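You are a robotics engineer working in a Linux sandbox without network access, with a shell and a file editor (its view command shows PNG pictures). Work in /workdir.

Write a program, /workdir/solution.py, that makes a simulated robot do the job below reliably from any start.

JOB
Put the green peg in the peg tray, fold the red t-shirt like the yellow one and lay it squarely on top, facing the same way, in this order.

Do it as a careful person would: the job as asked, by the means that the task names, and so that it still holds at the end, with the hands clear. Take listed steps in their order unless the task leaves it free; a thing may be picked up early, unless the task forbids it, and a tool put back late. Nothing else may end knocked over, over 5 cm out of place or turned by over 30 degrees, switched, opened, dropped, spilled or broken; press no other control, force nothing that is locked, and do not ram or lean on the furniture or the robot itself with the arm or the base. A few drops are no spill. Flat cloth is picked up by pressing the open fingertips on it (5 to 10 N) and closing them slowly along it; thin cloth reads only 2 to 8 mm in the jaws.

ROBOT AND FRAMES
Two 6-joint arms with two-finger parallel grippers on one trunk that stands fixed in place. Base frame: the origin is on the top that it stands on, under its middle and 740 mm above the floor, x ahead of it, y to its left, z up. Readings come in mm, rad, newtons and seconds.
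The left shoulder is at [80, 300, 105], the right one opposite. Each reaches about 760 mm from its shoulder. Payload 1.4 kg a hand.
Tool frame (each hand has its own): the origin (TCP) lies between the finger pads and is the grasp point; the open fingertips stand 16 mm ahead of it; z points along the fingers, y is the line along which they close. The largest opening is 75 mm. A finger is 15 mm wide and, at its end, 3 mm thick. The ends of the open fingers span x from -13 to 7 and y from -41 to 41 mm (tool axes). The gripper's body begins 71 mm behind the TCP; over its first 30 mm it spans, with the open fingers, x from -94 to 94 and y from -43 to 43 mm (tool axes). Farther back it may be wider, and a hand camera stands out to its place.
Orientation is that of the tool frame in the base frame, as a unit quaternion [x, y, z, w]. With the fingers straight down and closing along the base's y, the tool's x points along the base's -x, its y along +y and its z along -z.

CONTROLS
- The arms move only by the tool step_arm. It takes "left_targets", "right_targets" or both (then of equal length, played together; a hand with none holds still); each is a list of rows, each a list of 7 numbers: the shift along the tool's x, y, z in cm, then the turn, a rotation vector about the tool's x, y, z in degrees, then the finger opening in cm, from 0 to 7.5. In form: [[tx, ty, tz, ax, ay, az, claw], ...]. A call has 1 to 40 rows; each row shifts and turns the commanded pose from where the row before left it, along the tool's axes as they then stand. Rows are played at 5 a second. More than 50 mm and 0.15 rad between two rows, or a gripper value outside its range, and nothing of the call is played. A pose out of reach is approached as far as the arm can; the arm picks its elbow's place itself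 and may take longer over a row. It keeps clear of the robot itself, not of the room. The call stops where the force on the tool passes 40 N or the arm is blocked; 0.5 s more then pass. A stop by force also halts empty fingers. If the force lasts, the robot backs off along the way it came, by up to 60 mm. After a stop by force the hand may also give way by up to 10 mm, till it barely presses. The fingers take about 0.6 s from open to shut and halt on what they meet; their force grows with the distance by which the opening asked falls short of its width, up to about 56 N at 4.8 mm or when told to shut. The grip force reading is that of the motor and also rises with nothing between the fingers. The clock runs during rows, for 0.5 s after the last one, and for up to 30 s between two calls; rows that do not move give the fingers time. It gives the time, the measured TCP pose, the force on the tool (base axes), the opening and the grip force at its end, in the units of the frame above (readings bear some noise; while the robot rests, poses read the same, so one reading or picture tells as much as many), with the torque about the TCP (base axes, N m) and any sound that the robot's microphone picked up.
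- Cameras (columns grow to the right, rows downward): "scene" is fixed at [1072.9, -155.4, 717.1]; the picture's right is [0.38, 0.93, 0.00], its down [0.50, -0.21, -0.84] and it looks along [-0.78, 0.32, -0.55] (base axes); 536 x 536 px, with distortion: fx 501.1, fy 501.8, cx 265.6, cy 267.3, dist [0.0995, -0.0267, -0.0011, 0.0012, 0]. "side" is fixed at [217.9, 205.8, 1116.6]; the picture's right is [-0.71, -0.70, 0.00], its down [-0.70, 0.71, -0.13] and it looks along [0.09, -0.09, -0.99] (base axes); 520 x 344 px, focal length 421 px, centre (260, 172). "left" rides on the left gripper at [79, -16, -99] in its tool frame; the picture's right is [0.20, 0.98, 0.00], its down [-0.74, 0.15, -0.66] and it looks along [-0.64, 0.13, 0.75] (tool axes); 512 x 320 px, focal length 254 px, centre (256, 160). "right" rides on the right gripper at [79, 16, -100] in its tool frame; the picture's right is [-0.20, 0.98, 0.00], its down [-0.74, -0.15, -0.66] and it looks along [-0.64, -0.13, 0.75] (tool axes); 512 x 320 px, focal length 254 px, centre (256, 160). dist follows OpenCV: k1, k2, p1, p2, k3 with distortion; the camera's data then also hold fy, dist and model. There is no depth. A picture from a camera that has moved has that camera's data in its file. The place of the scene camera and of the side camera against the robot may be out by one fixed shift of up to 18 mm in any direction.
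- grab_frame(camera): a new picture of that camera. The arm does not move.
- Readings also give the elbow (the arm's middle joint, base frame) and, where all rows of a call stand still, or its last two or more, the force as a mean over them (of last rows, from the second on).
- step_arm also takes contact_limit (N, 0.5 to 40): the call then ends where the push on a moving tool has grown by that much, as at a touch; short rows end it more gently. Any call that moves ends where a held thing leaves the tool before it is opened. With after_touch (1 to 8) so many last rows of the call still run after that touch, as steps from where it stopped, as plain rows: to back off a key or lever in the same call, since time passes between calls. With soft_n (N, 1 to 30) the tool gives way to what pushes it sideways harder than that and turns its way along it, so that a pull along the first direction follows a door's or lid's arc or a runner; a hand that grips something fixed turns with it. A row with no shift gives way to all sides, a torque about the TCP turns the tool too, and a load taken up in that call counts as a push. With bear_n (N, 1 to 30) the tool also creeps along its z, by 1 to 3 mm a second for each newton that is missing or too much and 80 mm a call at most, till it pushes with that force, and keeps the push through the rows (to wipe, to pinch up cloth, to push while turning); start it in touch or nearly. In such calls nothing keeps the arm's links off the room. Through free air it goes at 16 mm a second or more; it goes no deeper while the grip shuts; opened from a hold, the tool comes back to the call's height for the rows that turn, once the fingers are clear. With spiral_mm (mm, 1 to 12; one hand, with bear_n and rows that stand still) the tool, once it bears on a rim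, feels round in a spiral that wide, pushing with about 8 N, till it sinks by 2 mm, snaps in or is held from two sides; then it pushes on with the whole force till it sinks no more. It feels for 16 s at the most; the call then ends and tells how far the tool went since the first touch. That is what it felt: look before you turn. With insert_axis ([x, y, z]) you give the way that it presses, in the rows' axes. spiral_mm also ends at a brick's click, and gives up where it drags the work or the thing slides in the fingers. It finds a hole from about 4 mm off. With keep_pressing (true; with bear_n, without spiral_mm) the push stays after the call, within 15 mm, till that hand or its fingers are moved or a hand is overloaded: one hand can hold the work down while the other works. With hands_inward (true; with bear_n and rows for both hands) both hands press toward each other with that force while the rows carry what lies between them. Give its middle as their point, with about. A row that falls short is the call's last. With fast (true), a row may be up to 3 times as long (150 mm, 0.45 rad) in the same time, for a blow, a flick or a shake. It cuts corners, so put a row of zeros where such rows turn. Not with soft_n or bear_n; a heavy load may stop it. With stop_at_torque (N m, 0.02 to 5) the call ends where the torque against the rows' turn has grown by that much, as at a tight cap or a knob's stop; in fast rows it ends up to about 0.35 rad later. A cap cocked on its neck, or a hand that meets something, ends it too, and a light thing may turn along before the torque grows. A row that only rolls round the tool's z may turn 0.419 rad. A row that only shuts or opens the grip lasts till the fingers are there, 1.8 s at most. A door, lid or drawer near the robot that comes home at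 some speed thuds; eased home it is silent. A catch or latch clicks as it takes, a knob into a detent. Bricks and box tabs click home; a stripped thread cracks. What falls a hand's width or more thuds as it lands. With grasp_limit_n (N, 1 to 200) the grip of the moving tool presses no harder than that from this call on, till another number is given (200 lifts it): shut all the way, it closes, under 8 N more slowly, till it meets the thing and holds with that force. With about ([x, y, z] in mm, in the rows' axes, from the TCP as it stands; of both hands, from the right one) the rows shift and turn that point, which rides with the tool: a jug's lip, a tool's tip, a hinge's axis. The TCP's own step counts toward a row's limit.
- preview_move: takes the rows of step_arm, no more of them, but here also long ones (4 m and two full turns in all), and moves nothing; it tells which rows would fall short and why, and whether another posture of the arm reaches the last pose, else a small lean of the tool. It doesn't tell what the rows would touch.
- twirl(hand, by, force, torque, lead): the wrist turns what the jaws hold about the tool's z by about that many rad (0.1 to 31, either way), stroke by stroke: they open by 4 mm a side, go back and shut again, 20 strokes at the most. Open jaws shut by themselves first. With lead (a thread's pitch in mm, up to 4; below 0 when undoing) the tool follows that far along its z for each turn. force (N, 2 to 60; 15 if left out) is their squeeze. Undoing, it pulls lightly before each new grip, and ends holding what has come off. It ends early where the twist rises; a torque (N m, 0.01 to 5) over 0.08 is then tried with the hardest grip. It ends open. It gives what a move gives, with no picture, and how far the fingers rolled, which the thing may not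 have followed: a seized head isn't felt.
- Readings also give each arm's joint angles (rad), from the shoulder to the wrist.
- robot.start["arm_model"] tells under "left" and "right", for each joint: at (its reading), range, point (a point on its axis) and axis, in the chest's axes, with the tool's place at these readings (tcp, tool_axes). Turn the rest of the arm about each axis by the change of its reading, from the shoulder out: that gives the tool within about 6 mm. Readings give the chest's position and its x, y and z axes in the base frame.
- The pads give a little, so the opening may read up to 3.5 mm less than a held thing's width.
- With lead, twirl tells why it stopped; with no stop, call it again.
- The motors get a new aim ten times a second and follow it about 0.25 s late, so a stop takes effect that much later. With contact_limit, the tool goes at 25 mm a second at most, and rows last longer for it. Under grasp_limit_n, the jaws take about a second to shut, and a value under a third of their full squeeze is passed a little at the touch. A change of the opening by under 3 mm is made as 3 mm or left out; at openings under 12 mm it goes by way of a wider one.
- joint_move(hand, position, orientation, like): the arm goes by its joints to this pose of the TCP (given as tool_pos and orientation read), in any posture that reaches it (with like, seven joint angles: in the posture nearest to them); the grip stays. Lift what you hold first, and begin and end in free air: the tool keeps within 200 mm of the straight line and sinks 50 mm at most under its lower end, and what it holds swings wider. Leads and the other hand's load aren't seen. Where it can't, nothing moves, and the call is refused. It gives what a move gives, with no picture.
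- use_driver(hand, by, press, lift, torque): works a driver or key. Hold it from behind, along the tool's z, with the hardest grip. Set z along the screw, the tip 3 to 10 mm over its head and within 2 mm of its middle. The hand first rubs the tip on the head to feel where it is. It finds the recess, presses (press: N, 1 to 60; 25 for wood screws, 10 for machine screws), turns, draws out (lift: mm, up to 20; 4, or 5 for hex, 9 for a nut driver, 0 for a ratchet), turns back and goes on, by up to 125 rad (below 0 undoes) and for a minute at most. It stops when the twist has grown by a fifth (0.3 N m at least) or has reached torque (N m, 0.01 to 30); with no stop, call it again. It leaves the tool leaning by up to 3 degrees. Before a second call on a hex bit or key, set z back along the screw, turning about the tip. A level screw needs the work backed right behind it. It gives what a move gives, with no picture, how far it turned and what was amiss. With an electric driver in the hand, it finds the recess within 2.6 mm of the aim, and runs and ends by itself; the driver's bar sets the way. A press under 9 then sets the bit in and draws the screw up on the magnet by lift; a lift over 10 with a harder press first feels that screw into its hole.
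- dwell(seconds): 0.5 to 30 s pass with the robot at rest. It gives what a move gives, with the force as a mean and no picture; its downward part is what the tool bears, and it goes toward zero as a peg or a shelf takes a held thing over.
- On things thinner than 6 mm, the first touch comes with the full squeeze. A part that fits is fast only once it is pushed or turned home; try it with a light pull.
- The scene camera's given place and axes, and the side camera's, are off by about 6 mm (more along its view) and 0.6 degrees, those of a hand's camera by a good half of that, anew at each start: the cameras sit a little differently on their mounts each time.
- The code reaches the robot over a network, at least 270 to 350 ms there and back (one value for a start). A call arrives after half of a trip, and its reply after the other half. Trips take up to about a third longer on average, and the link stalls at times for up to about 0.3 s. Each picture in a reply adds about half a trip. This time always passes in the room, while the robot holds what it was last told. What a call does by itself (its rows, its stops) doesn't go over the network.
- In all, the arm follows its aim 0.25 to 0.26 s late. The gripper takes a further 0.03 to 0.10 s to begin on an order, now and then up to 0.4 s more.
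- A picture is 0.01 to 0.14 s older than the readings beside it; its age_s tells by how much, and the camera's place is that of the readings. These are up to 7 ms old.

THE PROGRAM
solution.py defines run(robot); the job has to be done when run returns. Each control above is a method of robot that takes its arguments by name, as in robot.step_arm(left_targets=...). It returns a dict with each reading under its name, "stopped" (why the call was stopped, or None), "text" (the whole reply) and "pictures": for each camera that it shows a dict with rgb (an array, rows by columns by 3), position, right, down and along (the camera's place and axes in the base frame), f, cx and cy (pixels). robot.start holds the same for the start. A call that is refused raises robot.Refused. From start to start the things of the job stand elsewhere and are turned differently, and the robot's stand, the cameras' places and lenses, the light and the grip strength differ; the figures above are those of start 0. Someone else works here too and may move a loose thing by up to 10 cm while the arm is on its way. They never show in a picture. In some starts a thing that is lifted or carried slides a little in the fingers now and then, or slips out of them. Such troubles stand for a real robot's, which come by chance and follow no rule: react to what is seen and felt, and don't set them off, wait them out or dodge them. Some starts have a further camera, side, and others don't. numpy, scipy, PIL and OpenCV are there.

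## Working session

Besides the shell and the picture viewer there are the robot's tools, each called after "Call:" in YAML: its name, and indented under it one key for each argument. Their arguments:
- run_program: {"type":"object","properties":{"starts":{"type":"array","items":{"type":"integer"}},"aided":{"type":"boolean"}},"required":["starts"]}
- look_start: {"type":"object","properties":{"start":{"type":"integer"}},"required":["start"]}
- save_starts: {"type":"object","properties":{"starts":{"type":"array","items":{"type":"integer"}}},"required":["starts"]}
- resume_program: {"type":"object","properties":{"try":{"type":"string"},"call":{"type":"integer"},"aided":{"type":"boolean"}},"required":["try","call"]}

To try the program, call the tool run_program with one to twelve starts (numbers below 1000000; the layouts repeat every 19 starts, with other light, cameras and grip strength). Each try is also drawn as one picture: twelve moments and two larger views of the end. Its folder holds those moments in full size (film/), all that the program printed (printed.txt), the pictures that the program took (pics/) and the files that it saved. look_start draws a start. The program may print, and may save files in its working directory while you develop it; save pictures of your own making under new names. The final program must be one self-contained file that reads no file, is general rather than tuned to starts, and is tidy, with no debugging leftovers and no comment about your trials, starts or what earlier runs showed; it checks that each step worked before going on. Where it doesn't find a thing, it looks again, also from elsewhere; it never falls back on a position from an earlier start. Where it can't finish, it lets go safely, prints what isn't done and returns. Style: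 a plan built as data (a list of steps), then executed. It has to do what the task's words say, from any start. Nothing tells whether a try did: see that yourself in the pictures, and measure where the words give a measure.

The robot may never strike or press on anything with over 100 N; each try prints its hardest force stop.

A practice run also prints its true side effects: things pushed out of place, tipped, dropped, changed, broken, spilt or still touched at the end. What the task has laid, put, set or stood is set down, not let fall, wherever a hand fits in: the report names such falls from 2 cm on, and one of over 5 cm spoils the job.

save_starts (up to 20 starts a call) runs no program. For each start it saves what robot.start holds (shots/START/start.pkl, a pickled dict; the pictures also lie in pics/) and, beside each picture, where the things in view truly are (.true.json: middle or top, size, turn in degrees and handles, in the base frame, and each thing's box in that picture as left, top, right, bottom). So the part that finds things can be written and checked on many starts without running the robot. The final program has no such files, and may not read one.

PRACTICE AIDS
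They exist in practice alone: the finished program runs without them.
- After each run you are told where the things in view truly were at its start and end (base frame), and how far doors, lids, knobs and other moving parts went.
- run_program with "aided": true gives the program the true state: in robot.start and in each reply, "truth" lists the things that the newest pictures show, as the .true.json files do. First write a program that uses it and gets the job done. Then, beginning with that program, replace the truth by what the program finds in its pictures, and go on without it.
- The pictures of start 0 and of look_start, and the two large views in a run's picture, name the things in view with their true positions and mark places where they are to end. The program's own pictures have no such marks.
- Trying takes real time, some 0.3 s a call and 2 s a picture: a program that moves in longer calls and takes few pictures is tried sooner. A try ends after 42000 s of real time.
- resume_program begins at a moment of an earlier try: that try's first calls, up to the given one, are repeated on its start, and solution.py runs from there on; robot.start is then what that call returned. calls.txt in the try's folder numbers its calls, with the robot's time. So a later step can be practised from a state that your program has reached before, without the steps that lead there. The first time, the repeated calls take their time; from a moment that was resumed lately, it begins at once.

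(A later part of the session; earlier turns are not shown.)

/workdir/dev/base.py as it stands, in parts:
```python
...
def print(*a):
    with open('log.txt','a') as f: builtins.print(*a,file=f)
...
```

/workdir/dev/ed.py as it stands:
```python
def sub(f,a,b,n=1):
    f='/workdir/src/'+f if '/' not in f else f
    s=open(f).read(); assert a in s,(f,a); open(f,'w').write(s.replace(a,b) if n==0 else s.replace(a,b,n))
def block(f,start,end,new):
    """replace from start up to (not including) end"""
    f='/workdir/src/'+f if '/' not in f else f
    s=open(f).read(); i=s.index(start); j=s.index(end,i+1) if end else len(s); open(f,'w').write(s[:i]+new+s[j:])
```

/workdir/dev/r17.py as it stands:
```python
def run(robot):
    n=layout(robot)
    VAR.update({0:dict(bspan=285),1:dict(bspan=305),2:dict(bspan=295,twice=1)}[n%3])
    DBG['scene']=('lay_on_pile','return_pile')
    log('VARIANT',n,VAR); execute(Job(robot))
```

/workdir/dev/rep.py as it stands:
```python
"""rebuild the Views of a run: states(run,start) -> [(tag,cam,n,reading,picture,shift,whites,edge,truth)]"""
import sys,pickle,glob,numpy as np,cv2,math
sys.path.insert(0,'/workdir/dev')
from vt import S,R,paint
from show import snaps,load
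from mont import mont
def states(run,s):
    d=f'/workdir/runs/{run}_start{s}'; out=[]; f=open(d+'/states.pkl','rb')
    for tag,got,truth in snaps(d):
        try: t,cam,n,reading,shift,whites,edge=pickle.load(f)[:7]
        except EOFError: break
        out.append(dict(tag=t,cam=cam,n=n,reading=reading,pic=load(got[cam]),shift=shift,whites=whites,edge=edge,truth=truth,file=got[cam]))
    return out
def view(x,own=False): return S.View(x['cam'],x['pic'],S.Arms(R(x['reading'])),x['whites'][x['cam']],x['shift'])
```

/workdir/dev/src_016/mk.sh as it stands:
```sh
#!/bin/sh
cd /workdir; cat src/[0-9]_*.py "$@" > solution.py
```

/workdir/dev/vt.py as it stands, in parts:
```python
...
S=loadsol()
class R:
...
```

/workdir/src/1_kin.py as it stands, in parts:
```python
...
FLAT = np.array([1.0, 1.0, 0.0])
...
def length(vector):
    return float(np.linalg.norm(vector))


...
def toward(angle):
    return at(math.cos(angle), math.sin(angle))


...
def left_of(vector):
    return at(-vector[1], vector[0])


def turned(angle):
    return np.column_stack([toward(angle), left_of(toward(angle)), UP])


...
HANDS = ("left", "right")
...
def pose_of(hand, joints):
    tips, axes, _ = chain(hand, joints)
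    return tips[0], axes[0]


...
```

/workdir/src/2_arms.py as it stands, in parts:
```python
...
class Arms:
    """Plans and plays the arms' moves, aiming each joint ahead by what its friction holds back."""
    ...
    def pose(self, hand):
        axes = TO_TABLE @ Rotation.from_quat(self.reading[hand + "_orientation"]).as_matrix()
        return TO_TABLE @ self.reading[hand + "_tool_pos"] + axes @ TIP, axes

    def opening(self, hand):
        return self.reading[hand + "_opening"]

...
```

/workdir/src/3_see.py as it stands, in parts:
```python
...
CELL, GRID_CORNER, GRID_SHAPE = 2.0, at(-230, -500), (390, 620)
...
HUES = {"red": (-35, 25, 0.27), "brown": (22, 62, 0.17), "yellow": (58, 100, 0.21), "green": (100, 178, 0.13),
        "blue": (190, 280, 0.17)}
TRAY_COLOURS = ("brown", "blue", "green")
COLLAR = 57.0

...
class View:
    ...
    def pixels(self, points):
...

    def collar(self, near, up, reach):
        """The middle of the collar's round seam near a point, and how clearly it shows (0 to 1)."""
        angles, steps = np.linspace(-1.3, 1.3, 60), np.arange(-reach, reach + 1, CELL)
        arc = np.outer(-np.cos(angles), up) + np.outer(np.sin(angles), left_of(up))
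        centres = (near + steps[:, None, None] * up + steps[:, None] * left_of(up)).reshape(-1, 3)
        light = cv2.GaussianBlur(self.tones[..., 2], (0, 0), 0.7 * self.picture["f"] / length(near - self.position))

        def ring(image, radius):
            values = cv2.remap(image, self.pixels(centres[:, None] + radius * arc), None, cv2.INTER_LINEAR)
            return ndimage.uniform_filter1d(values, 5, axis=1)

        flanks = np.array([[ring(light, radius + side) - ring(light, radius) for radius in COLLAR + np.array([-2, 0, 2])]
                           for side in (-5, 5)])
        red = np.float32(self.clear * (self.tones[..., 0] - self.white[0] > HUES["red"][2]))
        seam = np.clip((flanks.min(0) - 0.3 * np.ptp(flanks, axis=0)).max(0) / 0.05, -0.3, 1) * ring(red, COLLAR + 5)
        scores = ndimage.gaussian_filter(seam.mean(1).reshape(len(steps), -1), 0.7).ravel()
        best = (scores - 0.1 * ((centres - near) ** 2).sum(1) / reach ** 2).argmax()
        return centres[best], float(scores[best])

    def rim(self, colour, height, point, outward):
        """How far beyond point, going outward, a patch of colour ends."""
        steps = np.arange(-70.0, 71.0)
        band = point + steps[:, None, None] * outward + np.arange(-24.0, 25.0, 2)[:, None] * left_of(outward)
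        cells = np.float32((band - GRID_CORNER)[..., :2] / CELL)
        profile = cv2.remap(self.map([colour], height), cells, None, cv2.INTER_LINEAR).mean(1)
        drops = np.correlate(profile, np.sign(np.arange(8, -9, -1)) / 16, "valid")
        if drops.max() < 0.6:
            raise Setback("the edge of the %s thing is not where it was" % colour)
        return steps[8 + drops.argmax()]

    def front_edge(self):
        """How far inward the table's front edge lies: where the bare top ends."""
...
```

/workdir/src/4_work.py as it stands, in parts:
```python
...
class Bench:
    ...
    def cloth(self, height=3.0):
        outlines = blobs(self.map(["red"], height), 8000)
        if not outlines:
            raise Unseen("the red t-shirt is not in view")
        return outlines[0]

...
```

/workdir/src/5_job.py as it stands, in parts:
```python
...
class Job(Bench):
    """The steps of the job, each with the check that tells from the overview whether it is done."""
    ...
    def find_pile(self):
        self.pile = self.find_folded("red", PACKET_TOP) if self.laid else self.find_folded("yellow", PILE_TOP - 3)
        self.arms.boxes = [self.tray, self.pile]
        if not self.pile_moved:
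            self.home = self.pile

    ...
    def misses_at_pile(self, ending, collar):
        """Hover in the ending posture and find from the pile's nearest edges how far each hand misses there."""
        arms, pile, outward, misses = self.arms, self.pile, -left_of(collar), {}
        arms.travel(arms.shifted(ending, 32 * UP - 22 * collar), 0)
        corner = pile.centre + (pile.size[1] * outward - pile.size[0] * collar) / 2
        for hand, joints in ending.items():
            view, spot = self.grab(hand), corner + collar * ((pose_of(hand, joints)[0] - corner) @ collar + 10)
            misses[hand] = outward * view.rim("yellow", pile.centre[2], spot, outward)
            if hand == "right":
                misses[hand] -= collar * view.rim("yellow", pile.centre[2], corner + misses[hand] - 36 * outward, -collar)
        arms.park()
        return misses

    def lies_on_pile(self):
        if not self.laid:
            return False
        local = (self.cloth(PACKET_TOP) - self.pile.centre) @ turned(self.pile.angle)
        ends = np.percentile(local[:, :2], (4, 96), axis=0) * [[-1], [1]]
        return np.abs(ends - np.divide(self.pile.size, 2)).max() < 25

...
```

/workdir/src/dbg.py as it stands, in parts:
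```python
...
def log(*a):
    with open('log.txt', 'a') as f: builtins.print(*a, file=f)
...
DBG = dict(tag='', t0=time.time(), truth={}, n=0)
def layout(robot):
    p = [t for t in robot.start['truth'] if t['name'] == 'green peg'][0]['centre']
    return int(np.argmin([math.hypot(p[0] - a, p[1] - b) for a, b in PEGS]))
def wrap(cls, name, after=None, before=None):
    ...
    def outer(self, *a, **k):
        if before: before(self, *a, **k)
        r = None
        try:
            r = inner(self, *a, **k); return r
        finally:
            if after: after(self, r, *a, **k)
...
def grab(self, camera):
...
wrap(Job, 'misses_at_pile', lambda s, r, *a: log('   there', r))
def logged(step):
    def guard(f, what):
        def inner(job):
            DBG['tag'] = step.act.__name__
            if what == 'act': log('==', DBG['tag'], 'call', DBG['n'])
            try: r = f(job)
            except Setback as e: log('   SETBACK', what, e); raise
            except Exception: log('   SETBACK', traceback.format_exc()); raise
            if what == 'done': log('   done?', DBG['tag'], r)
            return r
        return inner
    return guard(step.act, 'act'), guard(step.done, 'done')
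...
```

View /workdir/dev/o.png

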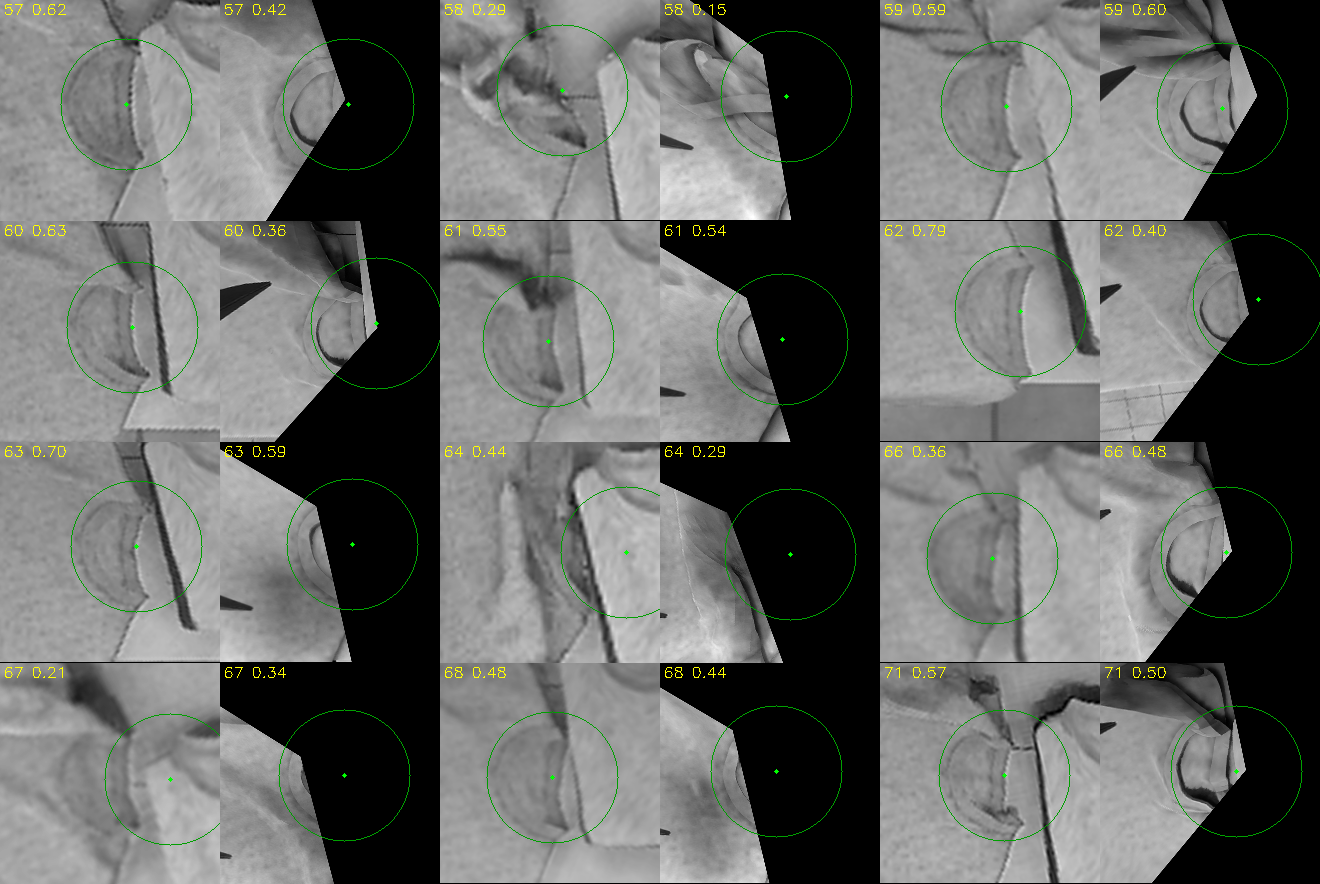

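```bash
cd /workdir; python3 - <<'EOF'
import sys; sys.path.insert(0,'dev')
from ed import *
block('3_see.py',"    def collar(self","    def rim(",'''    def collar(self, near, up, reach):
        """The middle of the collar's two round seams near a point, and how clearly they show (0 to 1)."""
        angles, steps = np.linspace(-1.3, 1.3, 60), np.arange(-reach, reach + 1, CELL)
        arc = np.outer(-np.cos(angles), up) + np.outer(np.sin(angles), left_of(up))
        centres = (near + steps[:, None, None] * up + steps[:, None] * left_of(up)).reshape(-1, 3)
        light = cv2.GaussianBlur(self.tones[..., 2], (0, 0), 0.7 * self.picture["f"] / length(near - self.position))
        red = np.float32(self.clear * (self.tones[..., 0] - self.white[0] > HUES["red"][2]))

        def ring(image, radius):
            values = cv2.remap(image, self.pixels(centres[:, None] + radius * arc), None, cv2.INTER_LINEAR)
            return ndimage.uniform_filter1d(values, 5, axis=1)

        def seam(radius):
            flanks = np.array([[ring(light, radius + give + side) - ring(light, radius + give) for give in (-2, 0, 2)]
                               for side in (-5, 5)])
            darker = (flanks.min(0) - 0.3 * np.ptp(flanks, axis=0)).max(0)
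            return (np.clip(darker / 0.05, -0.3, 1) * ring(red, radius + 6)).mean(1)

        scores = ndimage.gaussian_filter((0.6 * seam(COLLAR) + 0.4 * seam(NECKLINE)).reshape(len(steps), -1), 0.7).ravel()
        best = (scores - 0.07 * ((centres - near) ** 2).sum(1) / reach ** 2).argmax()
        return centres[best], float(scores[best])

''')
sub('3_see.py',"COLLAR = 57.0","COLLAR, NECKLINE = 57.0, 40.0")
EOF
src/mk.sh src/dbg.py dev/r17.py; python3 dev/t15.py 016
```

```text
57 side [-6.  6.  0.] 0.35 | 57 left [-20.  -6.   0.] 0.54 | 
58 side [14.  8.  0.] 0.16 | 58 left [-6. 16.  0.] 0.19 | 
59 side [-6.  4.  0.] 0.36 | 59 left [-8.  2.  0.] 0.58 | 
60 side [2. 6. 0.] 0.37 | 60 left [ 8. -2.  0.] 0.27 | 
61 side [-22. -10.   0.] 0.41 | 61 left [-10.  -6.   0.] 0.54 | 
62 side [10. 18.  0.] 0.48 | 62 left [12. 20.  0.] 0.46 | 
63 side [6. 6. 0.] 0.46 | 63 left [2. 8. 0.] 0.49 | 
64 side [40. -8.  0.] 0.26 | 64 left [ 0. -2.  0.] 0.17 | 
66 side [ 24. -12.   0.] 0.11 | 66 left [-20.  -8.   0.] 0.47 | 
67 side [40. -6.  0.] 0.09 | 67 left [-6.  0.  0.] 0.15 | 
68 side [14.  0.  0.] 0.28 | 68 left [-14.   2.   0.] 0.29 | 
71 side [-8.  0.  0.] 0.45 | 71 left [-10.   8.   0.] 0.42 | 
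```

View /workdir/dev/o.png

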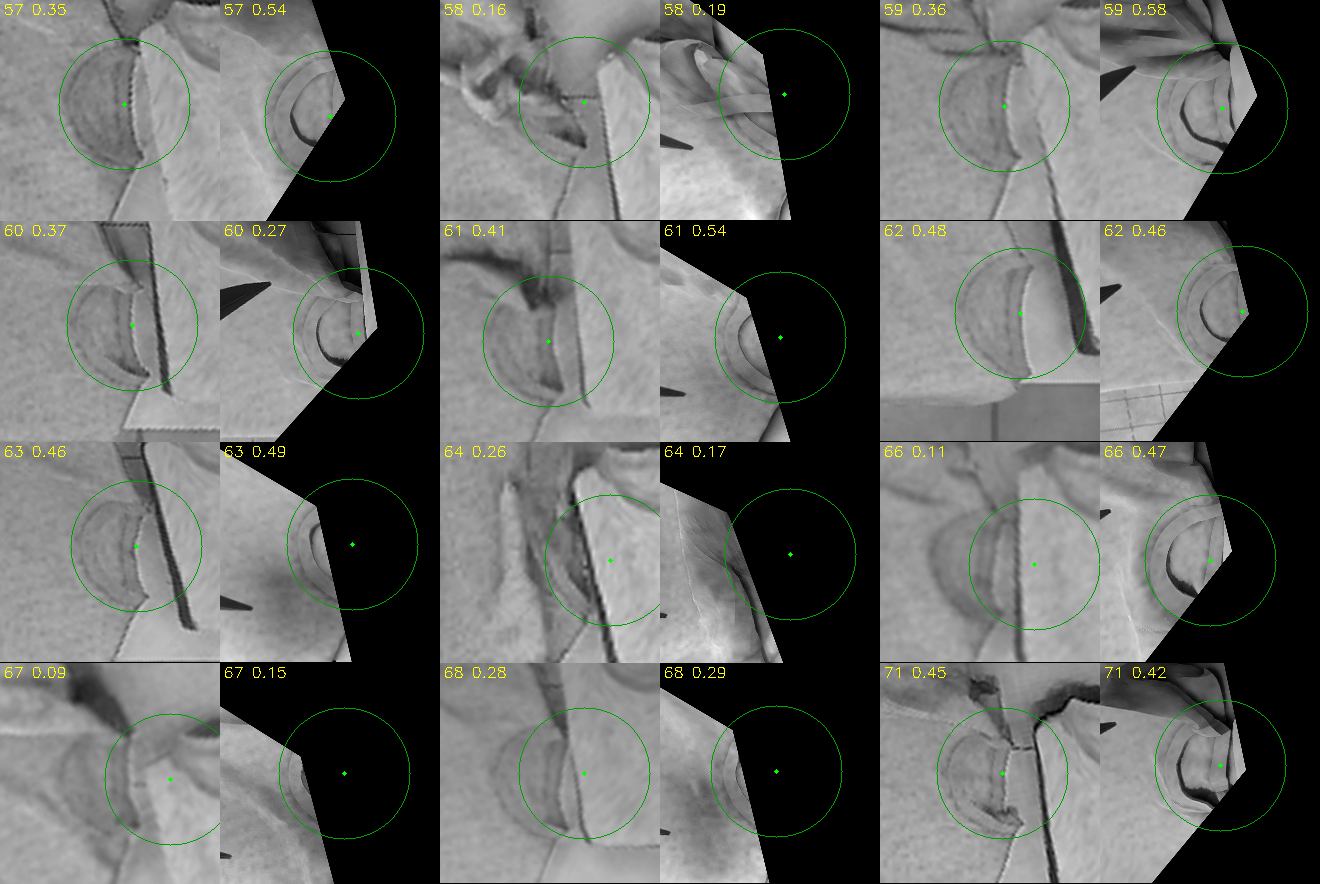

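```bash
cd /workdir; python3 - <<'EOF'
import sys; sys.path.insert(0,'dev')
from ed import *
sub('3_see.py','''"""The middle of the collar's two round seams near a point, and how clearly they show (0 to 1)."""''','''"""The middle of the collar's round seams near a point, and how clearly they show (0 to 1)."""''')
sub('3_see.py','''        light = cv2.GaussianBlur(self.tones[..., 2], (0, 0), 0.7 * self.picture["f"] / length(near - self.position))
''','''        distance = length(near - self.position)
        light = cv2.GaussianBlur(self.tones[..., 2], (0, 0), 0.7 * self.picture["f"] / distance)
''')
sub('3_see.py','''        scores = ndimage.gaussian_filter((0.6 * seam(COLLAR) + 0.4 * seam(NECKLINE)).reshape(len(steps), -1), 0.7).ravel()
        best = (scores - 0.07 *''','''        scores = 0.6 * seam(COLLAR) + 0.4 * seam(NECKLINE) if distance < 500 else seam(COLLAR)
        scores = ndimage.gaussian_filter(scores.reshape(len(steps), -1), 0.7).ravel()
        best = (scores - 0.1 *''')
EOF
src/mk.sh src/dbg.py dev/r17.py; python3 dev/t15.py 016
cat > dev/t16.py <<'EOF'
"""rim in the rehearsal views, lies_on_pile, scene-camera front edge"""
import sys; sys.path.insert(0,'/workdir/dev')
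from rep import *
run=sys.argv[1]
for d in sorted(glob.glob(f'/workdir/runs/{run}_start*'),key=lambda d:int(d.split('start')[1])):
    s=d.split('start')[1]; st=states(run,s); side=[x for x in st if x['cam']=='side']
    x=[y for y in side if y['tag']=='fetch_pile'][-1]
    j=S.Job.__new__(S.Job); j.arms=S.Arms(R(x['reading'])); j.views=[view(x)]; j.edge=j.views[0].front_edge(); j.laid=False; j.pile_moved=False; j.tray=None; j.find_pile()
    pile=j.pile; collar=S.toward(pile.angle); hs=[y for y in st if y['tag']=='lay_on_pile' and y['cam'] in S.HANDS][:2]
    out=s
    for y in hs:
        h=y['cam']; tip=S.Arms(R(y['reading'])).pose(h)[0]; outward=-S.left_of(collar)*np.sign((tip-pile.centre)@-S.left_of(collar)); v=view(y)
        corner=pile.centre+(pile.size[1]*outward-pile.size[0]*collar)/2; spot=corner+collar*((tip-corner)@collar+10)
        try:
            a=v.rim('yellow',pile.centre[2],spot,outward); out+=f' {h} side {outward[0]:+.0f} rim {a}'
            if h=='right': out+=' low %s'%v.rim('yellow',pile.centre[2],corner+a*outward-36*outward,-collar)
        except Exception as e: out+=' EXC %r'%e
    x=[y for y in side if y['tag']=='lay_on_pile'][-1]; j.views=[view(x)]; j.laid=True
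    local=(j.cloth(S.PACKET_TOP)-pile.centre)@S.turned(pile.angle); ends=np.percentile(local[:,:2],(4,96),axis=0)*[[-1],[1]]-np.divide(pile.size,2)
    print(out,j.lies_on_pile(),ends.round().tolist(),'edges',j.edge,[view(y).front_edge() for y in st if y['cam']=='scene'][-1:])
EOF
python3 dev/t16.py 016
```

```text
57 side [-4.  6.  0.] 0.62 | 57 left [-20.  -6.   0.] 0.54 | 
58 side [-8. 20.  0.] 0.29 | 58 left [-6. 16.  0.] 0.19 | 
59 side [-4.  4.  0.] 0.59 | 59 left [-8.  2.  0.] 0.58 | 
60 side [2. 4. 0.] 0.63 | 60 left [ 8. -2.  0.] 0.27 | 
61 side [-22. -10.   0.] 0.55 | 61 left [-10.  -6.   0.] 0.54 | 
62 side [10. 20.  0.] 0.79 | 62 left [12. 20.  0.] 0.46 | 
63 side [6. 6. 0.] 0.7 | 63 left [2. 8. 0.] 0.49 | 
64 side [56.  0.  0.] 0.44 | 64 left [ 0. -2.  0.] 0.17 | 
66 side [-18.  -6.   0.] 0.36 | 66 left [-20.  -8.   0.] 0.47 | 
67 side [40. -6.  0.] 0.21 | 67 left [-6.  0.  0.] 0.15 | 
68 side [-18.  -4.   0.] 0.48 | 68 left [-14.   2.   0.] 0.29 | 
71 side [-6. -2.  0.] 0.57 | 71 left [-10.   8.   0.] 0.42 | 
57 right side -1 rim -6.0 low 6.0 left side -1 rim 6.0 True [[16.0, 3.0], [16.0, 13.0]] edges -379.0 [np.float64(-385.0)]
58 right side +1 rim -4.0 low 23.0 left side +1 rim 2.0 True [[11.0, 10.0], [14.0, 0.0]] edges -385.0 [np.float64(-365.0)]
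59 right side -1 rim 3.0 EXC Setback('the edge of the yellow thing is not where it was') left side -1 rim 8.0 False [[25.0, 1.0], [-11.0, 12.0]] edges -381.0 [np.float64(-361.0)]
60 right side -1 rim 6.0 EXC Setback('the edge of the yellow thing is not where it was') left side -1 rim -1.0 False [[25.0, 3.0], [1.0, 8.0]] edges -327.0 [np.float64(-325.0)]
61 right side +1 rim 14.0 low 9.0 left side +1 rim 23.0 False [[20.0, 16.0], [-1.0, -27.0]] edges -341.0 [np.float64(-345.0)]
62 right side -1 rim 11.0 EXC Setback('the edge of the yellow thing is not where it was') left side -1 rim 16.0 False [[37.0, 22.0], [10.0, -4.0]] edges -317.0 [np.float64(-325.0)]
63 right side +1 rim -18.0 low 24.0 left side +1 rim -6.0 True [[18.0, 19.0], [7.0, -13.0]] edges -331.0 [np.float64(-317.0)]
64 EXC Setback('the edge of the yellow thing is not where it was') left side +1 rim -6.0 False [[56.0, 28.0], [14.0, -7.0]] edges -385.0 [np.float64(-379.0)]
66 EXC Setback('the edge of the yellow thing is not where it was') left side -1 rim -3.0 False [[36.0, 4.0], [-14.0, 4.0]] edges -399.0 [np.float64(-377.0)]
67 right side +1 rim 10.0 low 7.0 left side +1 rim 3.0 False [[31.0, 12.0], [0.0, -19.0]] edges -389.0 [np.float64(-367.0)]
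68 right side +1 rim -3.0 low 13.0 left side +1 rim 13.0 True [[13.0, 13.0], [7.0, -8.0]] edges -343.0 [np.float64(-333.0)]
71 right side -1 rim 0.0 low 11.0 left side -1 rim 1.0 True [[10.0, -8.0], [4.0, 15.0]] edges -393.0 [np.float64(-377.0)]
```

```bash
cd /workdir; cat dev/t7.py; python3 dev/t7.py 016 58 61 63 64 67 68
```

```text
"""maps of rehearsal: side | right | left with pile model"""
import sys; sys.path.insert(0,'/workdir/dev')
from rep import *
run=sys.argv[1]; ims=[]
for s in sys.argv[2:]:
    st=states(run,s); side=[x for x in st if x['tag']=='fetch_pile' and x['cam']=='side'][-1]
    hs=[x for x in st if x['tag']=='lay_on_pile' and x['cam'] in S.HANDS][:2]
    y=[x for x in st if x['tag']=='lay_on_pile' and x['cam']=='side'][-1]['truth']['folded yellow t-shirt']
    y=hs[-1]['truth']['folded yellow t-shirt']
    c=S.TO_TABLE@y['centre']; up=S.toward(math.radians(y['yaw']+45)); rt=-S.left_of(up)
    B,A=np.meshgrid(np.arange(160,-160,-1.),np.arange(-150,150,1.),indexing='ij'); P=c*S.FLAT+B[...,None]*up+A[...,None]*rt+39*S.UP
    for x in [side]+hs:
        v=view(x); im=cv2.remap(v.picture['rgb'][:,:,::-1].copy(),v.pixels(P),None,cv2.INTER_CUBIC); im=np.uint8(np.clip(im*(170/np.percentile(im,85)),0,255))
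        cv2.rectangle(im,(150-94,160-114),(150+94,160+114),(255,0,0),1)
        if x is not side:
            tip=S.Arms(R(x['reading'])).pose(x['cam'])[0]-c; cv2.circle(im,(int(150+tip@rt),int(160-tip@up)),3,(0,0,255),-1)
        cv2.putText(im,s+x['cam'],(5,15),0,0.5,(0,255,255),1); ims.append(im)
cv2.imwrite('/workdir/dev/o.png',mont(ims,6))
```

View /workdir/dev/o.png

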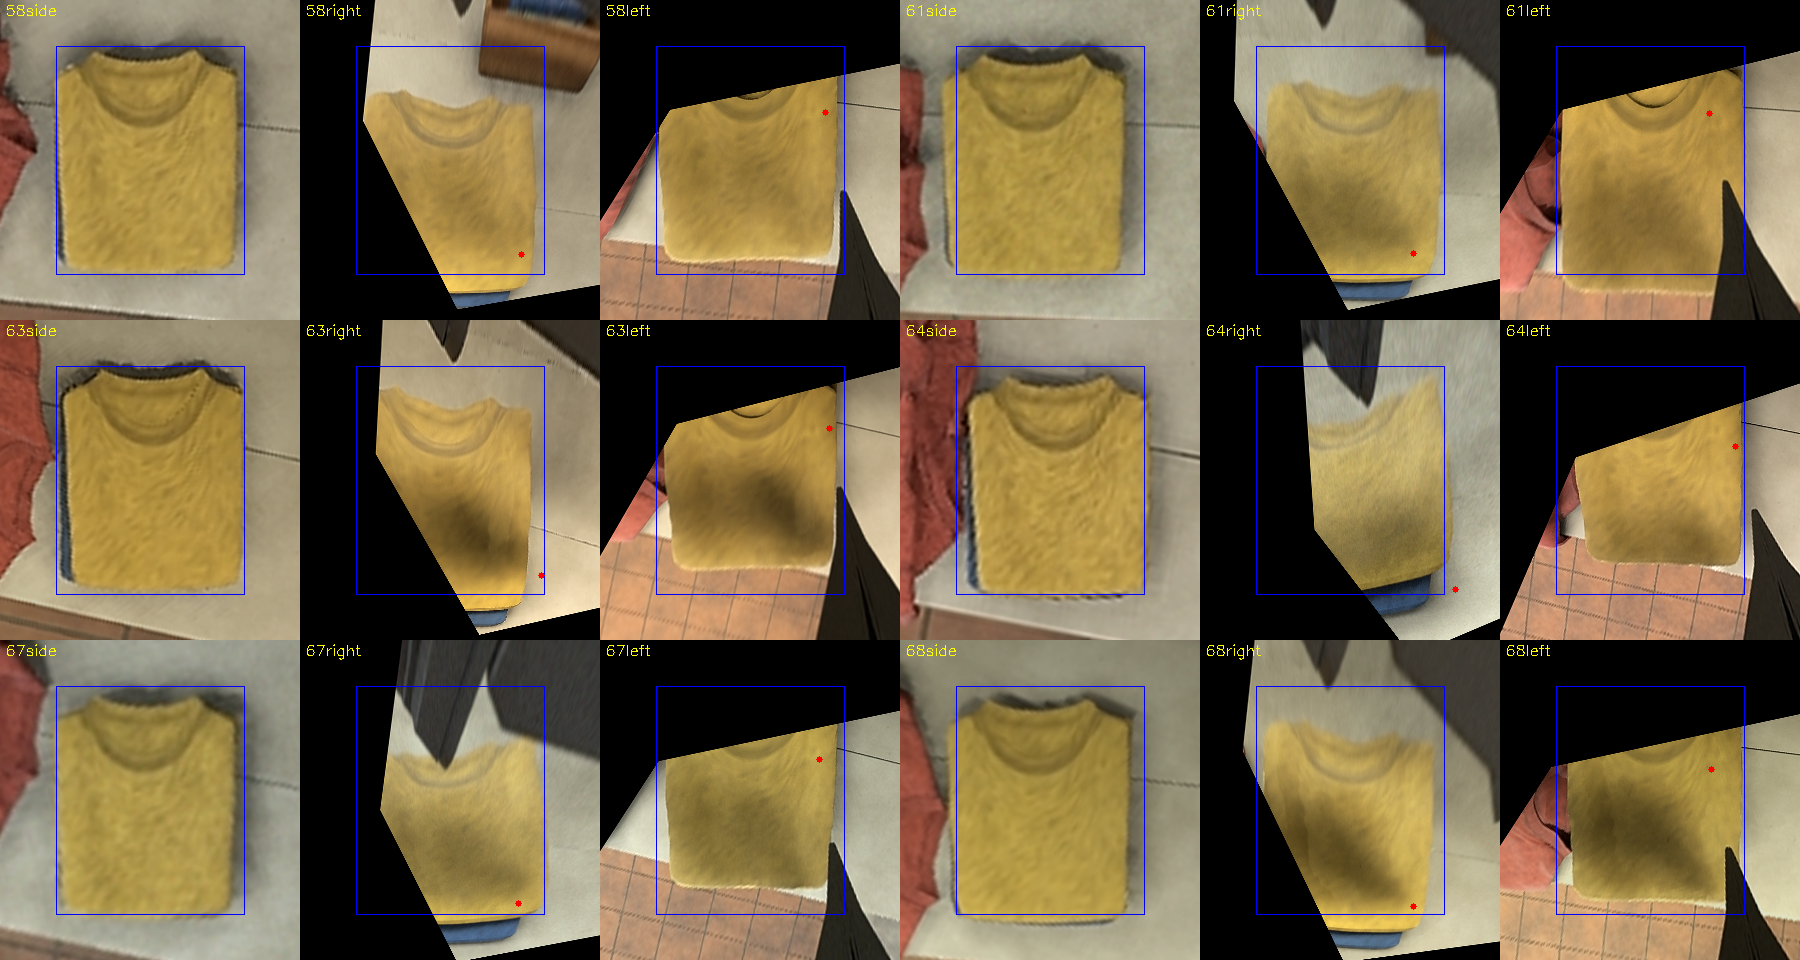

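```bash
cd /workdir; python3 - <<'EOF'
import sys; sys.path.insert(0,'dev')
from ed import *
sub('5_job.py',"view, spot = self.grab(hand), corner + collar * ((pose_of(hand, joints)[0] - corner) @ collar + 10)","view, spot = self.grab(hand), corner + collar * np.clip((pose_of(hand, joints)[0] - corner) @ collar, 50, 150)")
sub('dbg.py',"def logged(step):","""def before_release(s, *a):
    if DBG['tag'] == 'lay_on_pile':
        F = turned(s.pile.angle - math.pi / 2)
        log('   RELEASE', {h: ((s.arms.pose(h)[0] - s.misses[h] - s.pile.centre * FLAT) @ F).round().tolist() for h in HANDS}, [s.arms.opening(h) for h in HANDS])
wrap(Bench, 'release', None, before_release)
wrap(View, 'rim', lambda s, r, *a: log('   rim', r))
def logged(step):""")
sub('dbg.py',"def layout(robot):\n","def layout(robot):\n    if 'truth' not in robot.start: return 0\n")
EOF
src/mk.sh src/dbg.py dev/r17.py; python3 dev/fake2.py 0 2>&1 | grep -E "^start|WARN|SHORT|SETBACK|Not done|Traceback|Error|RELEASE|Done"; rm -rf dev/src_017; cp -r src dev/src_017
```

```text
Done.
start 0 cpu 4.0 clock 200.1
WARN lay_on_pile LIMIT right [ 129.4 -250.6  261.9] [-2.8  1.5 67.6 87.4  5.4  2.1]
WARN lay_on_pile CLOSE 62 24 row,ballL,ballR [6, 3, 3] of 9 [array([ 483.3, -146.1,  368.7]), array([ 473.6, -288.7,  378.6])]
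WARN lay_on_pile CLOSE 64 19 row,ballL,ballR [4, 3, 3] of 11 [array([ 358.6, -145.8,  154.8]), array([ 361.6, -294.5,  165.6])]
   RELEASE {'left': [69.0, 73.0, 67.0], 'right': [70.0, -75.0, 71.0]} [3, 3]
```

Call:
run_program:
  starts: [76,79,88,91,77,80,89,92,78,84,90,93]
  aided: true

```text
start 76: the program ran to its end; ended at 231 s after 89 calls; force stops 0; side effects: none; picture: runs/018_start76/film.png
truly, at the start (base frame, mm): green peg middle [252.0, -82.0, 8.0], turned 65.0 degrees; peg tray top [421.0, 533.0, 5.0], turned 42.0 degrees; red t-shirt middle [318.0, 105.0, 26.0], its own corners (two of the hem, then the upper outer ends) [[306.0, 119.0, 1.0], [310.0, 52.0, 1.0], [313.0, 10.0, 5.0], [293.0, 200.0, 1.0]], the middle of its top edge [266.0, 2.0, 1.0], 24% lying open; folded yellow t-shirt middle [606.0, 292.0, 31.0], turned 46.0 degrees; folded blue t-shirt middle [605.0, 289.0, 10.0], turned 43.0 degrees; peg tray middle [421.0, 533.0, 15.0], turned 42.0 degrees; blue peg middle [410.0, 552.0, 13.0], turned 45.0 degrees
truly, at the end (base frame, mm): green peg middle [444.0, 519.0, 13.0], turned -140.0 degrees; peg tray top [424.0, 530.0, 5.0], turned 41.0 degrees; red t-shirt middle [628.0, 284.0, 53.0], its own corners (two of the hem, then the upper outer ends) [[544.0, 340.0, 43.0], [580.0, 386.0, 36.0], [574.0, 279.0, 52.0], [630.0, 310.0, 42.0]], the middle of its top edge [561.0, 367.0, 47.0], 28% lying open; blue peg middle [413.0, 550.0, 13.0], turned 44.0 degrees; peg tray middle [424.0, 530.0, 15.0], turned 41.0 degrees
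Done.

start 79: the program ran to its end; ended at 267 s after 120 calls; force stops 0; side effects: wj pile was pushed out of place; wj pile was pushed out of place; picture: runs/018_start79/film.png
truly, at the start (base frame, mm): green peg middle [315.0, -24.0, 8.0], turned 12.0 degrees; peg tray top [390.0, 568.0, 5.0], turned 9.0 degrees; red t-shirt middle [294.0, 173.0, 26.0], its own corners (two of the hem, then the upper outer ends) [[281.0, 187.0, 1.0], [284.0, 121.0, 1.0], [287.0, 78.0, 5.0], [270.0, 269.0, 1.0]], the middle of its top edge [241.0, 71.0, 1.0], 24% lying open; peg tray middle [390.0, 568.0, 15.0], turned 9.0 degrees; folded yellow t-shirt middle [660.0, 421.0, 31.0], turned 41.0 degrees; folded blue t-shirt middle [661.0, 420.0, 10.0], turned 39.0 degrees; blue peg middle [391.0, 590.0, 13.0], turned 12.0 degrees
truly, at the end (base frame, mm): green peg middle [391.0, 543.0, 13.0], turned 7.0 degrees; peg tray top [391.0, 565.0, 5.0], turned 7.0 degrees; red t-shirt middle [738.0, 416.0, 51.0], its own corners (two of the hem, then the upper outer ends) [[680.0, 503.0, 43.0], [765.0, 526.0, 51.0], [680.0, 453.0, 44.0], [718.0, 410.0, 43.0]], the middle of its top edge [755.0, 527.0, 56.0], 30% lying open; blue peg middle [393.0, 588.0, 13.0], turned 11.0 degrees; peg tray middle [391.0, 565.0, 15.0], turned 7.0 degrees
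Not done: fold its sides and lay it squarely on the pile (it did not come out right).
Not done: put the pile back in its place (it did not come out right).

start 88: the program ran to its end; ended at 237 s after 101 calls; force stops 0; side effects: none; picture: runs/018_start88/film.png
truly, at the start (base frame, mm): green peg middle [165.0, 81.0, 8.0], turned -24.0 degrees; peg tray top [386.0, 547.0, 5.0], turned 71.0 degrees; red t-shirt middle [341.0, 133.0, 26.0], its own corners (two of the hem, then the upper outer ends) [[329.0, 149.0, 1.0], [327.0, 82.0, 1.0], [326.0, 40.0, 5.0], [324.0, 231.0, 1.0]], the middle of its top edge [279.0, 36.0, 1.0], 24% lying open; folded yellow t-shirt middle [608.0, 310.0, 31.0], turned 43.0 degrees; folded blue t-shirt middle [608.0, 308.0, 10.0], turned 41.0 degrees; peg tray middle [386.0, 547.0, 15.0], turned 71.0 degrees; blue peg middle [367.0, 559.0, 13.0], turned 74.0 degrees
truly, at the end (base frame, mm): green peg middle [402.0, 546.0, 13.0], turned 79.0 degrees; peg tray top [386.0, 547.0, 5.0], turned 71.0 degrees; red t-shirt middle [634.0, 291.0, 53.0], its own corners (two of the hem, then the upper outer ends) [[578.0, 345.0, 44.0], [613.0, 380.0, 46.0], [600.0, 267.0, 53.0], [620.0, 346.0, 42.0]], the middle of its top edge [574.0, 395.0, 28.0], 30% lying open; blue peg middle [367.0, 559.0, 13.0], turned 74.0 degrees; peg tray middle [386.0, 547.0, 15.0], turned 71.0 degrees
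Not done: fold its sides and lay it squarely on the pile (it did not come out right).

start 91: the program ran to its end; ended at 257 s after 111 calls; force stops 0; side effects: wj pile was pushed out of place; picture: runs/018_start91/film.png
truly, at the start (base frame, mm): green peg middle [247.0, -120.0, 8.0], turned -99.0 degrees; peg tray top [412.0, 441.0, 5.0], turned 23.0 degrees; red t-shirt middle [297.0, 48.0, 26.0], its own corners (two of the hem, then the upper outer ends) [[283.0, 61.0, 1.0], [293.0, -5.0, 1.0], [300.0, -47.0, 5.0], [264.0, 141.0, 1.0]], the middle of its top edge [255.0, -58.0, 1.0], 24% lying open; peg tray middle [412.0, 441.0, 15.0], turned 23.0 degrees; folded yellow t-shirt middle [557.0, 251.0, 31.0], turned 50.0 degrees; blue peg middle [408.0, 463.0, 13.0], turned 26.0 degrees; folded blue t-shirt middle [552.0, 247.0, 10.0], turned 48.0 degrees
truly, at the end (base frame, mm): green peg middle [426.0, 421.0, 13.0], turned 24.0 degrees; peg tray top [413.0, 439.0, 5.0], turned 22.0 degrees; red t-shirt middle [606.0, 217.0, 53.0], its own corners (two of the hem, then the upper outer ends) [[550.0, 269.0, 43.0], [566.0, 306.0, 43.0], [580.0, 191.0, 58.0], [603.0, 269.0, 43.0]], the middle of its top edge [545.0, 319.0, 39.0], 29% lying open; blue peg middle [409.0, 461.0, 13.0], turned 26.0 degrees; peg tray middle [413.0, 439.0, 15.0], turned 22.0 degrees
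Not done: put the pile back in its place (it did not come out right).

start 77: the program ran to its end; ended at 235 s after 100 calls; force stops 0; side effects: none; picture: runs/018_start77/film.png
truly, at the start (base frame, mm): green peg middle [206.0, -194.0, 8.0], turned 13.0 degrees; peg tray top [354.0, 400.0, 5.0], turned 45.0 degrees; red t-shirt middle [334.0, 126.0, 26.0], its own corners (two of the hem, then the upper outer ends) [[331.0, 145.0, 1.0], [298.0, 87.0, 1.0], [278.0, 50.0, 5.0], [365.0, 220.0, 1.0]], the middle of its top edge [235.0, 68.0, 1.0], 24% lying open; peg tray middle [354.0, 400.0, 15.0], turned 45.0 degrees; blue peg middle [342.0, 420.0, 13.0], turned 48.0 degrees; folded yellow t-shirt middle [573.0, 264.0, 31.0], turned 41.0 degrees; folded blue t-shirt middle [575.0, 263.0, 10.0], turned 38.0 degrees
truly, at the end (base frame, mm): green peg middle [365.0, 386.0, 13.0], turned -134.0 degrees; peg tray top [355.0, 400.0, 5.0], turned 45.0 degrees; red t-shirt middle [589.0, 238.0, 54.0], its own corners (two of the hem, then the upper outer ends) [[559.0, 283.0, 57.0], [593.0, 330.0, 53.0], [552.0, 235.0, 50.0], [584.0, 284.0, 44.0]], the middle of its top edge [529.0, 348.0, 39.0], 29% lying open; blue peg middle [343.0, 419.0, 13.0], turned 48.0 degrees; peg tray middle [355.0, 400.0, 15.0], turned 45.0 degrees
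Not done: fold its sides and lay it squarely on the pile (it did not come out right).

start 80: the program ran to its end; ended at 252 s after 109 calls; force stops 0; side effects: none; picture: runs/018_start80/film.png
truly, at the start (base frame, mm): green peg middle [235.0, -58.0, 8.0], turned 9.0 degrees; peg tray top [349.0, 503.0, 5.0], turned 50.0 degrees; red t-shirt middle [322.0, 81.0, 26.0], its own corners (two of the hem, then the upper outer ends) [[316.0, 99.0, 1.0], [296.0, 35.0, 1.0], [283.0, -5.0, 5.0], [333.0, 179.0, 1.0]], the middle of its top edge [237.0, 4.0, 1.0], 24% lying open; peg tray middle [349.0, 503.0, 15.0], turned 50.0 degrees; folded yellow t-shirt middle [615.0, 364.0, 31.0], turned 46.0 degrees; folded blue t-shirt middle [614.0, 361.0, 10.0], turned 43.0 degrees; blue peg middle [336.0, 521.0, 13.0], turned 53.0 degrees
truly, at the end (base frame, mm): green peg middle [366.0, 492.0, 13.0], turned 55.0 degrees; peg tray top [349.0, 503.0, 5.0], turned 50.0 degrees; red t-shirt middle [638.0, 358.0, 53.0], its own corners (two of the hem, then the upper outer ends) [[569.0, 405.0, 43.0], [559.0, 445.0, 40.0], [586.0, 335.0, 52.0], [667.0, 390.0, 42.0]], the middle of its top edge [544.0, 414.0, 53.0], 28% lying open; blue peg middle [336.0, 521.0, 13.0], turned 53.0 degrees; peg tray middle [349.0, 503.0, 15.0], turned 50.0 degrees
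Not done: fold its sides and lay it squarely on the pile (it did not come out right).

start 89: the program ran to its end; ended at 223 s after 88 calls; force stops 0; side effects: none; picture: runs/018_start89/film.png
truly, at the start (base frame, mm): green peg middle [273.0, -64.0, 8.0], turned 25.0 degrees; peg tray top [355.0, 448.0, 5.0], turned 84.0 degrees; red t-shirt middle [330.0, 196.0, 26.0], its own corners (two of the hem, then the upper outer ends) [[318.0, 211.0, 1.0], [320.0, 144.0, 1.0], [323.0, 102.0, 5.0], [306.0, 292.0, 1.0]], the middle of its top edge [276.0, 95.0, 1.0], 24% lying open; folded yellow t-shirt middle [559.0, 319.0, 31.0], turned 43.0 degrees; peg tray middle [355.0, 448.0, 15.0], turned 84.0 degrees; folded blue t-shirt middle [559.0, 318.0, 10.0], turned 41.0 degrees; blue peg middle [334.0, 455.0, 13.0], turned 87.0 degrees
truly, at the end (base frame, mm): green peg middle [371.0, 449.0, 13.0], turned 85.0 degrees; peg tray top [355.0, 448.0, 5.0], turned 84.0 degrees; red t-shirt middle [606.0, 308.0, 53.0], its own corners (two of the hem, then the upper outer ends) [[524.0, 374.0, 43.0], [592.0, 416.0, 43.0], [581.0, 283.0, 61.0], [595.0, 360.0, 42.0]], the middle of its top edge [536.0, 384.0, 50.0], 29% lying open; blue peg middle [334.0, 455.0, 13.0], turned 87.0 degrees; peg tray middle [355.0, 448.0, 15.0], turned 84.0 degrees
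Done.

start 92: the program ran to its end; ended at 306 s after 122 calls; force stops 0; side effects: wj pile was pushed out of place; picture: runs/018_start92/film.png
truly, at the start (base frame, mm): green peg middle [233.0, -151.0, 8.0], turned -134.0 degrees; peg tray top [401.0, 396.0, 5.0], turned 48.0 degrees; red t-shirt middle [354.0, 79.0, 26.0], its own corners (two of the hem, then the upper outer ends) [[345.0, 96.0, 1.0], [333.0, 30.0, 1.0], [326.0, -12.0, 5.0], [353.0, 178.0, 1.0]], the middle of its top edge [279.0, -8.0, 1.0], 24% lying open; peg tray middle [401.0, 396.0, 15.0], turned 48.0 degrees; blue peg middle [388.0, 415.0, 13.0], turned 51.0 degrees; folded yellow t-shirt middle [578.0, 270.0, 31.0], turned 44.0 degrees; folded blue t-shirt middle [578.0, 267.0, 10.0], turned 42.0 degrees
truly, at the end (base frame, mm): green peg middle [419.0, 387.0, 13.0], turned -132.0 degrees; peg tray top [402.0, 396.0, 5.0], turned 47.0 degrees; red t-shirt middle [284.0, -8.0, 9.0], its own corners (two of the hem, then the upper outer ends) [[232.0, 160.0, 2.0], [390.0, -26.0, 1.0], [399.0, -141.0, 2.0], [163.0, 137.0, 3.0]], the middle of its top edge [374.0, 50.0, 3.0], 48% lying open; blue peg middle [389.0, 414.0, 13.0], turned 50.0 degrees; peg tray middle [402.0, 396.0, 15.0], turned 47.0 degrees
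Not done: fold its sides and lay it squarely on the pile (it did not come out right).
Not done: put the pile back in its place (it did not come out right).

start 78: the program ran to its end; ended at 303 s after 127 calls; force stops 0; side effects: none; picture: runs/018_start78/film.png
truly, at the start (base frame, mm): green peg middle [263.0, -172.0, 8.0], turned -179.0 degrees; peg tray top [401.0, 439.0, 5.0], turned 61.0 degrees; red t-shirt middle [369.0, 138.0, 26.0], its own corners (two of the hem, then the upper outer ends) [[369.0, 157.0, 1.0], [328.0, 104.0, 1.0], [302.0, 70.0, 5.0], [414.0, 226.0, 1.0]], the middle of its top edge [262.0, 95.0, 1.0], 24% lying open; peg tray middle [401.0, 439.0, 15.0], turned 61.0 degrees; blue peg middle [384.0, 454.0, 13.0], turned 64.0 degrees; folded yellow t-shirt middle [663.0, 351.0, 31.0], turned 50.0 degrees; folded blue t-shirt middle [658.0, 347.0, 10.0], turned 47.0 degrees
truly, at the end (base frame, mm): green peg middle [420.0, 430.0, 13.0], turned 58.0 degrees; peg tray top [401.0, 439.0, 5.0], turned 61.0 degrees; red t-shirt middle [654.0, 343.0, 51.0], its own corners (two of the hem, then the upper outer ends) [[594.0, 354.0, 43.0], [582.0, 424.0, 42.0], [598.0, 320.0, 53.0], [668.0, 343.0, 43.0]], the middle of its top edge [566.0, 425.0, 38.0], 31% lying open; blue peg middle [384.0, 454.0, 13.0], turned 64.0 degrees; peg tray middle [401.0, 439.0, 15.0], turned 61.0 degrees
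Not done: fold its sides and lay it squarely on the pile (it did not come out right).

start 84: the program ran to its end; ended at 340 s after 144 calls; force stops 0; side effects: none; picture: runs/018_start84/film.png
truly, at the start (base frame, mm): green peg middle [117.0, 15.0, 8.0], turned 165.0 degrees; peg tray top [410.0, 508.0, 5.0], turned 29.0 degrees; red t-shirt middle [405.0, 144.0, 26.0], its own corners (two of the hem, then the upper outer ends) [[401.0, 162.0, 1.0], [372.0, 102.0, 1.0], [355.0, 63.0, 5.0], [429.0, 240.0, 1.0]], the middle of its top edge [310.0, 79.0, 1.0], 24% lying open; peg tray middle [410.0, 508.0, 15.0], turned 29.0 degrees; blue peg middle [404.0, 530.0, 13.0], turned 32.0 degrees; folded yellow t-shirt middle [672.0, 448.0, 31.0], turned 46.0 degrees; folded blue t-shirt middle [671.0, 445.0, 10.0], turned 43.0 degrees
truly, at the end (base frame, mm): green peg middle [417.0, 490.0, 13.0], turned -148.0 degrees; peg tray top [411.0, 507.0, 5.0], turned 29.0 degrees; red t-shirt middle [651.0, 462.0, 53.0], its own corners (two of the hem, then the upper outer ends) [[573.0, 470.0, 43.0], [615.0, 539.0, 49.0], [621.0, 421.0, 52.0], [640.0, 479.0, 44.0]], the middle of its top edge [550.0, 529.0, 29.0], 29% lying open; blue peg middle [405.0, 528.0, 13.0], turned 32.0 degrees; peg tray middle [411.0, 507.0, 15.0], turned 29.0 degrees
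Not done: fold its sides and lay it squarely on the pile (it did not come out right).

start 90: the program ran to its end; ended at 289 s after 123 calls; force stops 0; side effects: wj pile was pushed out of place; picture: runs/018_start90/film.png
truly, at the start (base frame, mm): green peg middle [156.0, -32.0, 8.0], turned -65.0 degrees; peg tray top [375.0, 478.0, 5.0], turned 38.0 degrees; red t-shirt middle [390.0, 152.0, 26.0], its own corners (two of the hem, then the upper outer ends) [[387.0, 170.0, 1.0], [355.0, 111.0, 1.0], [336.0, 74.0, 5.0], [419.0, 246.0, 1.0]], the middle of its top edge [293.0, 91.0, 1.0], 24% lying open; peg tray middle [375.0, 478.0, 15.0], turned 38.0 degrees; blue peg middle [365.0, 498.0, 13.0], turned 41.0 degrees; folded yellow t-shirt middle [643.0, 351.0, 31.0], turned 48.0 degrees; folded blue t-shirt middle [640.0, 348.0, 10.0], turned 45.0 degrees
truly, at the end (base frame, mm): green peg middle [382.0, 472.0, 13.0], turned 39.0 degrees; peg tray top [375.0, 478.0, 5.0], turned 38.0 degrees; red t-shirt middle [641.0, 344.0, 52.0], its own corners (two of the hem, then the upper outer ends) [[569.0, 356.0, 46.0], [589.0, 391.0, 48.0], [586.0, 311.0, 50.0], [626.0, 363.0, 42.0]], the middle of its top edge [567.0, 451.0, 22.0], 30% lying open; blue peg middle [365.0, 498.0, 13.0], turned 41.0 degrees; peg tray middle [375.0, 478.0, 15.0], turned 38.0 degrees
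Not done: fold its sides and lay it squarely on the pile (it did not come out right).

start 93: the program ran to its end; ended at 333 s after 142 calls; force stops 0; side effects: none; picture: runs/018_start93/film.png
truly, at the start (base frame, mm): green peg middle [59.0, -107.0, 8.0], turned -159.0 degrees; peg tray top [349.0, 372.0, 5.0], turned 13.0 degrees; red t-shirt middle [205.0, -17.0, 26.0], its own corners (two of the hem, then the upper outer ends) [[191.0, -5.0, 1.0], [202.0, -70.0, 1.0], [210.0, -112.0, 5.0], [169.0, 75.0, 1.0]], the middle of its top edge [164.0, -125.0, 1.0], 24% lying open; peg tray middle [349.0, 372.0, 15.0], turned 13.0 degrees; blue peg middle [349.0, 394.0, 13.0], turned 16.0 degrees; folded yellow t-shirt middle [477.0, 170.0, 31.0], turned 39.0 degrees; folded blue t-shirt middle [479.0, 170.0, 10.0], turned 36.0 degrees
truly, at the end (base frame, mm): green peg middle [350.0, 357.0, 13.0], turned -171.0 degrees; peg tray top [349.0, 372.0, 5.0], turned 13.0 degrees; red t-shirt middle [466.0, 170.0, 55.0], its own corners (two of the hem, then the upper outer ends) [[428.0, 225.0, 44.0], [419.0, 247.0, 41.0], [418.0, 173.0, 58.0], [488.0, 177.0, 43.0]], the middle of its top edge [429.0, 279.0, 34.0], 26% lying open; blue peg middle [349.0, 394.0, 13.0], turned 16.0 degrees; peg tray middle [349.0, 372.0, 15.0], turned 13.0 degrees; seedling pot middle [346.0, 841.0, 43.0], turned -45.0 degrees
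Not done: fold its sides and lay it squarely on the pile (it did not come out right).
```

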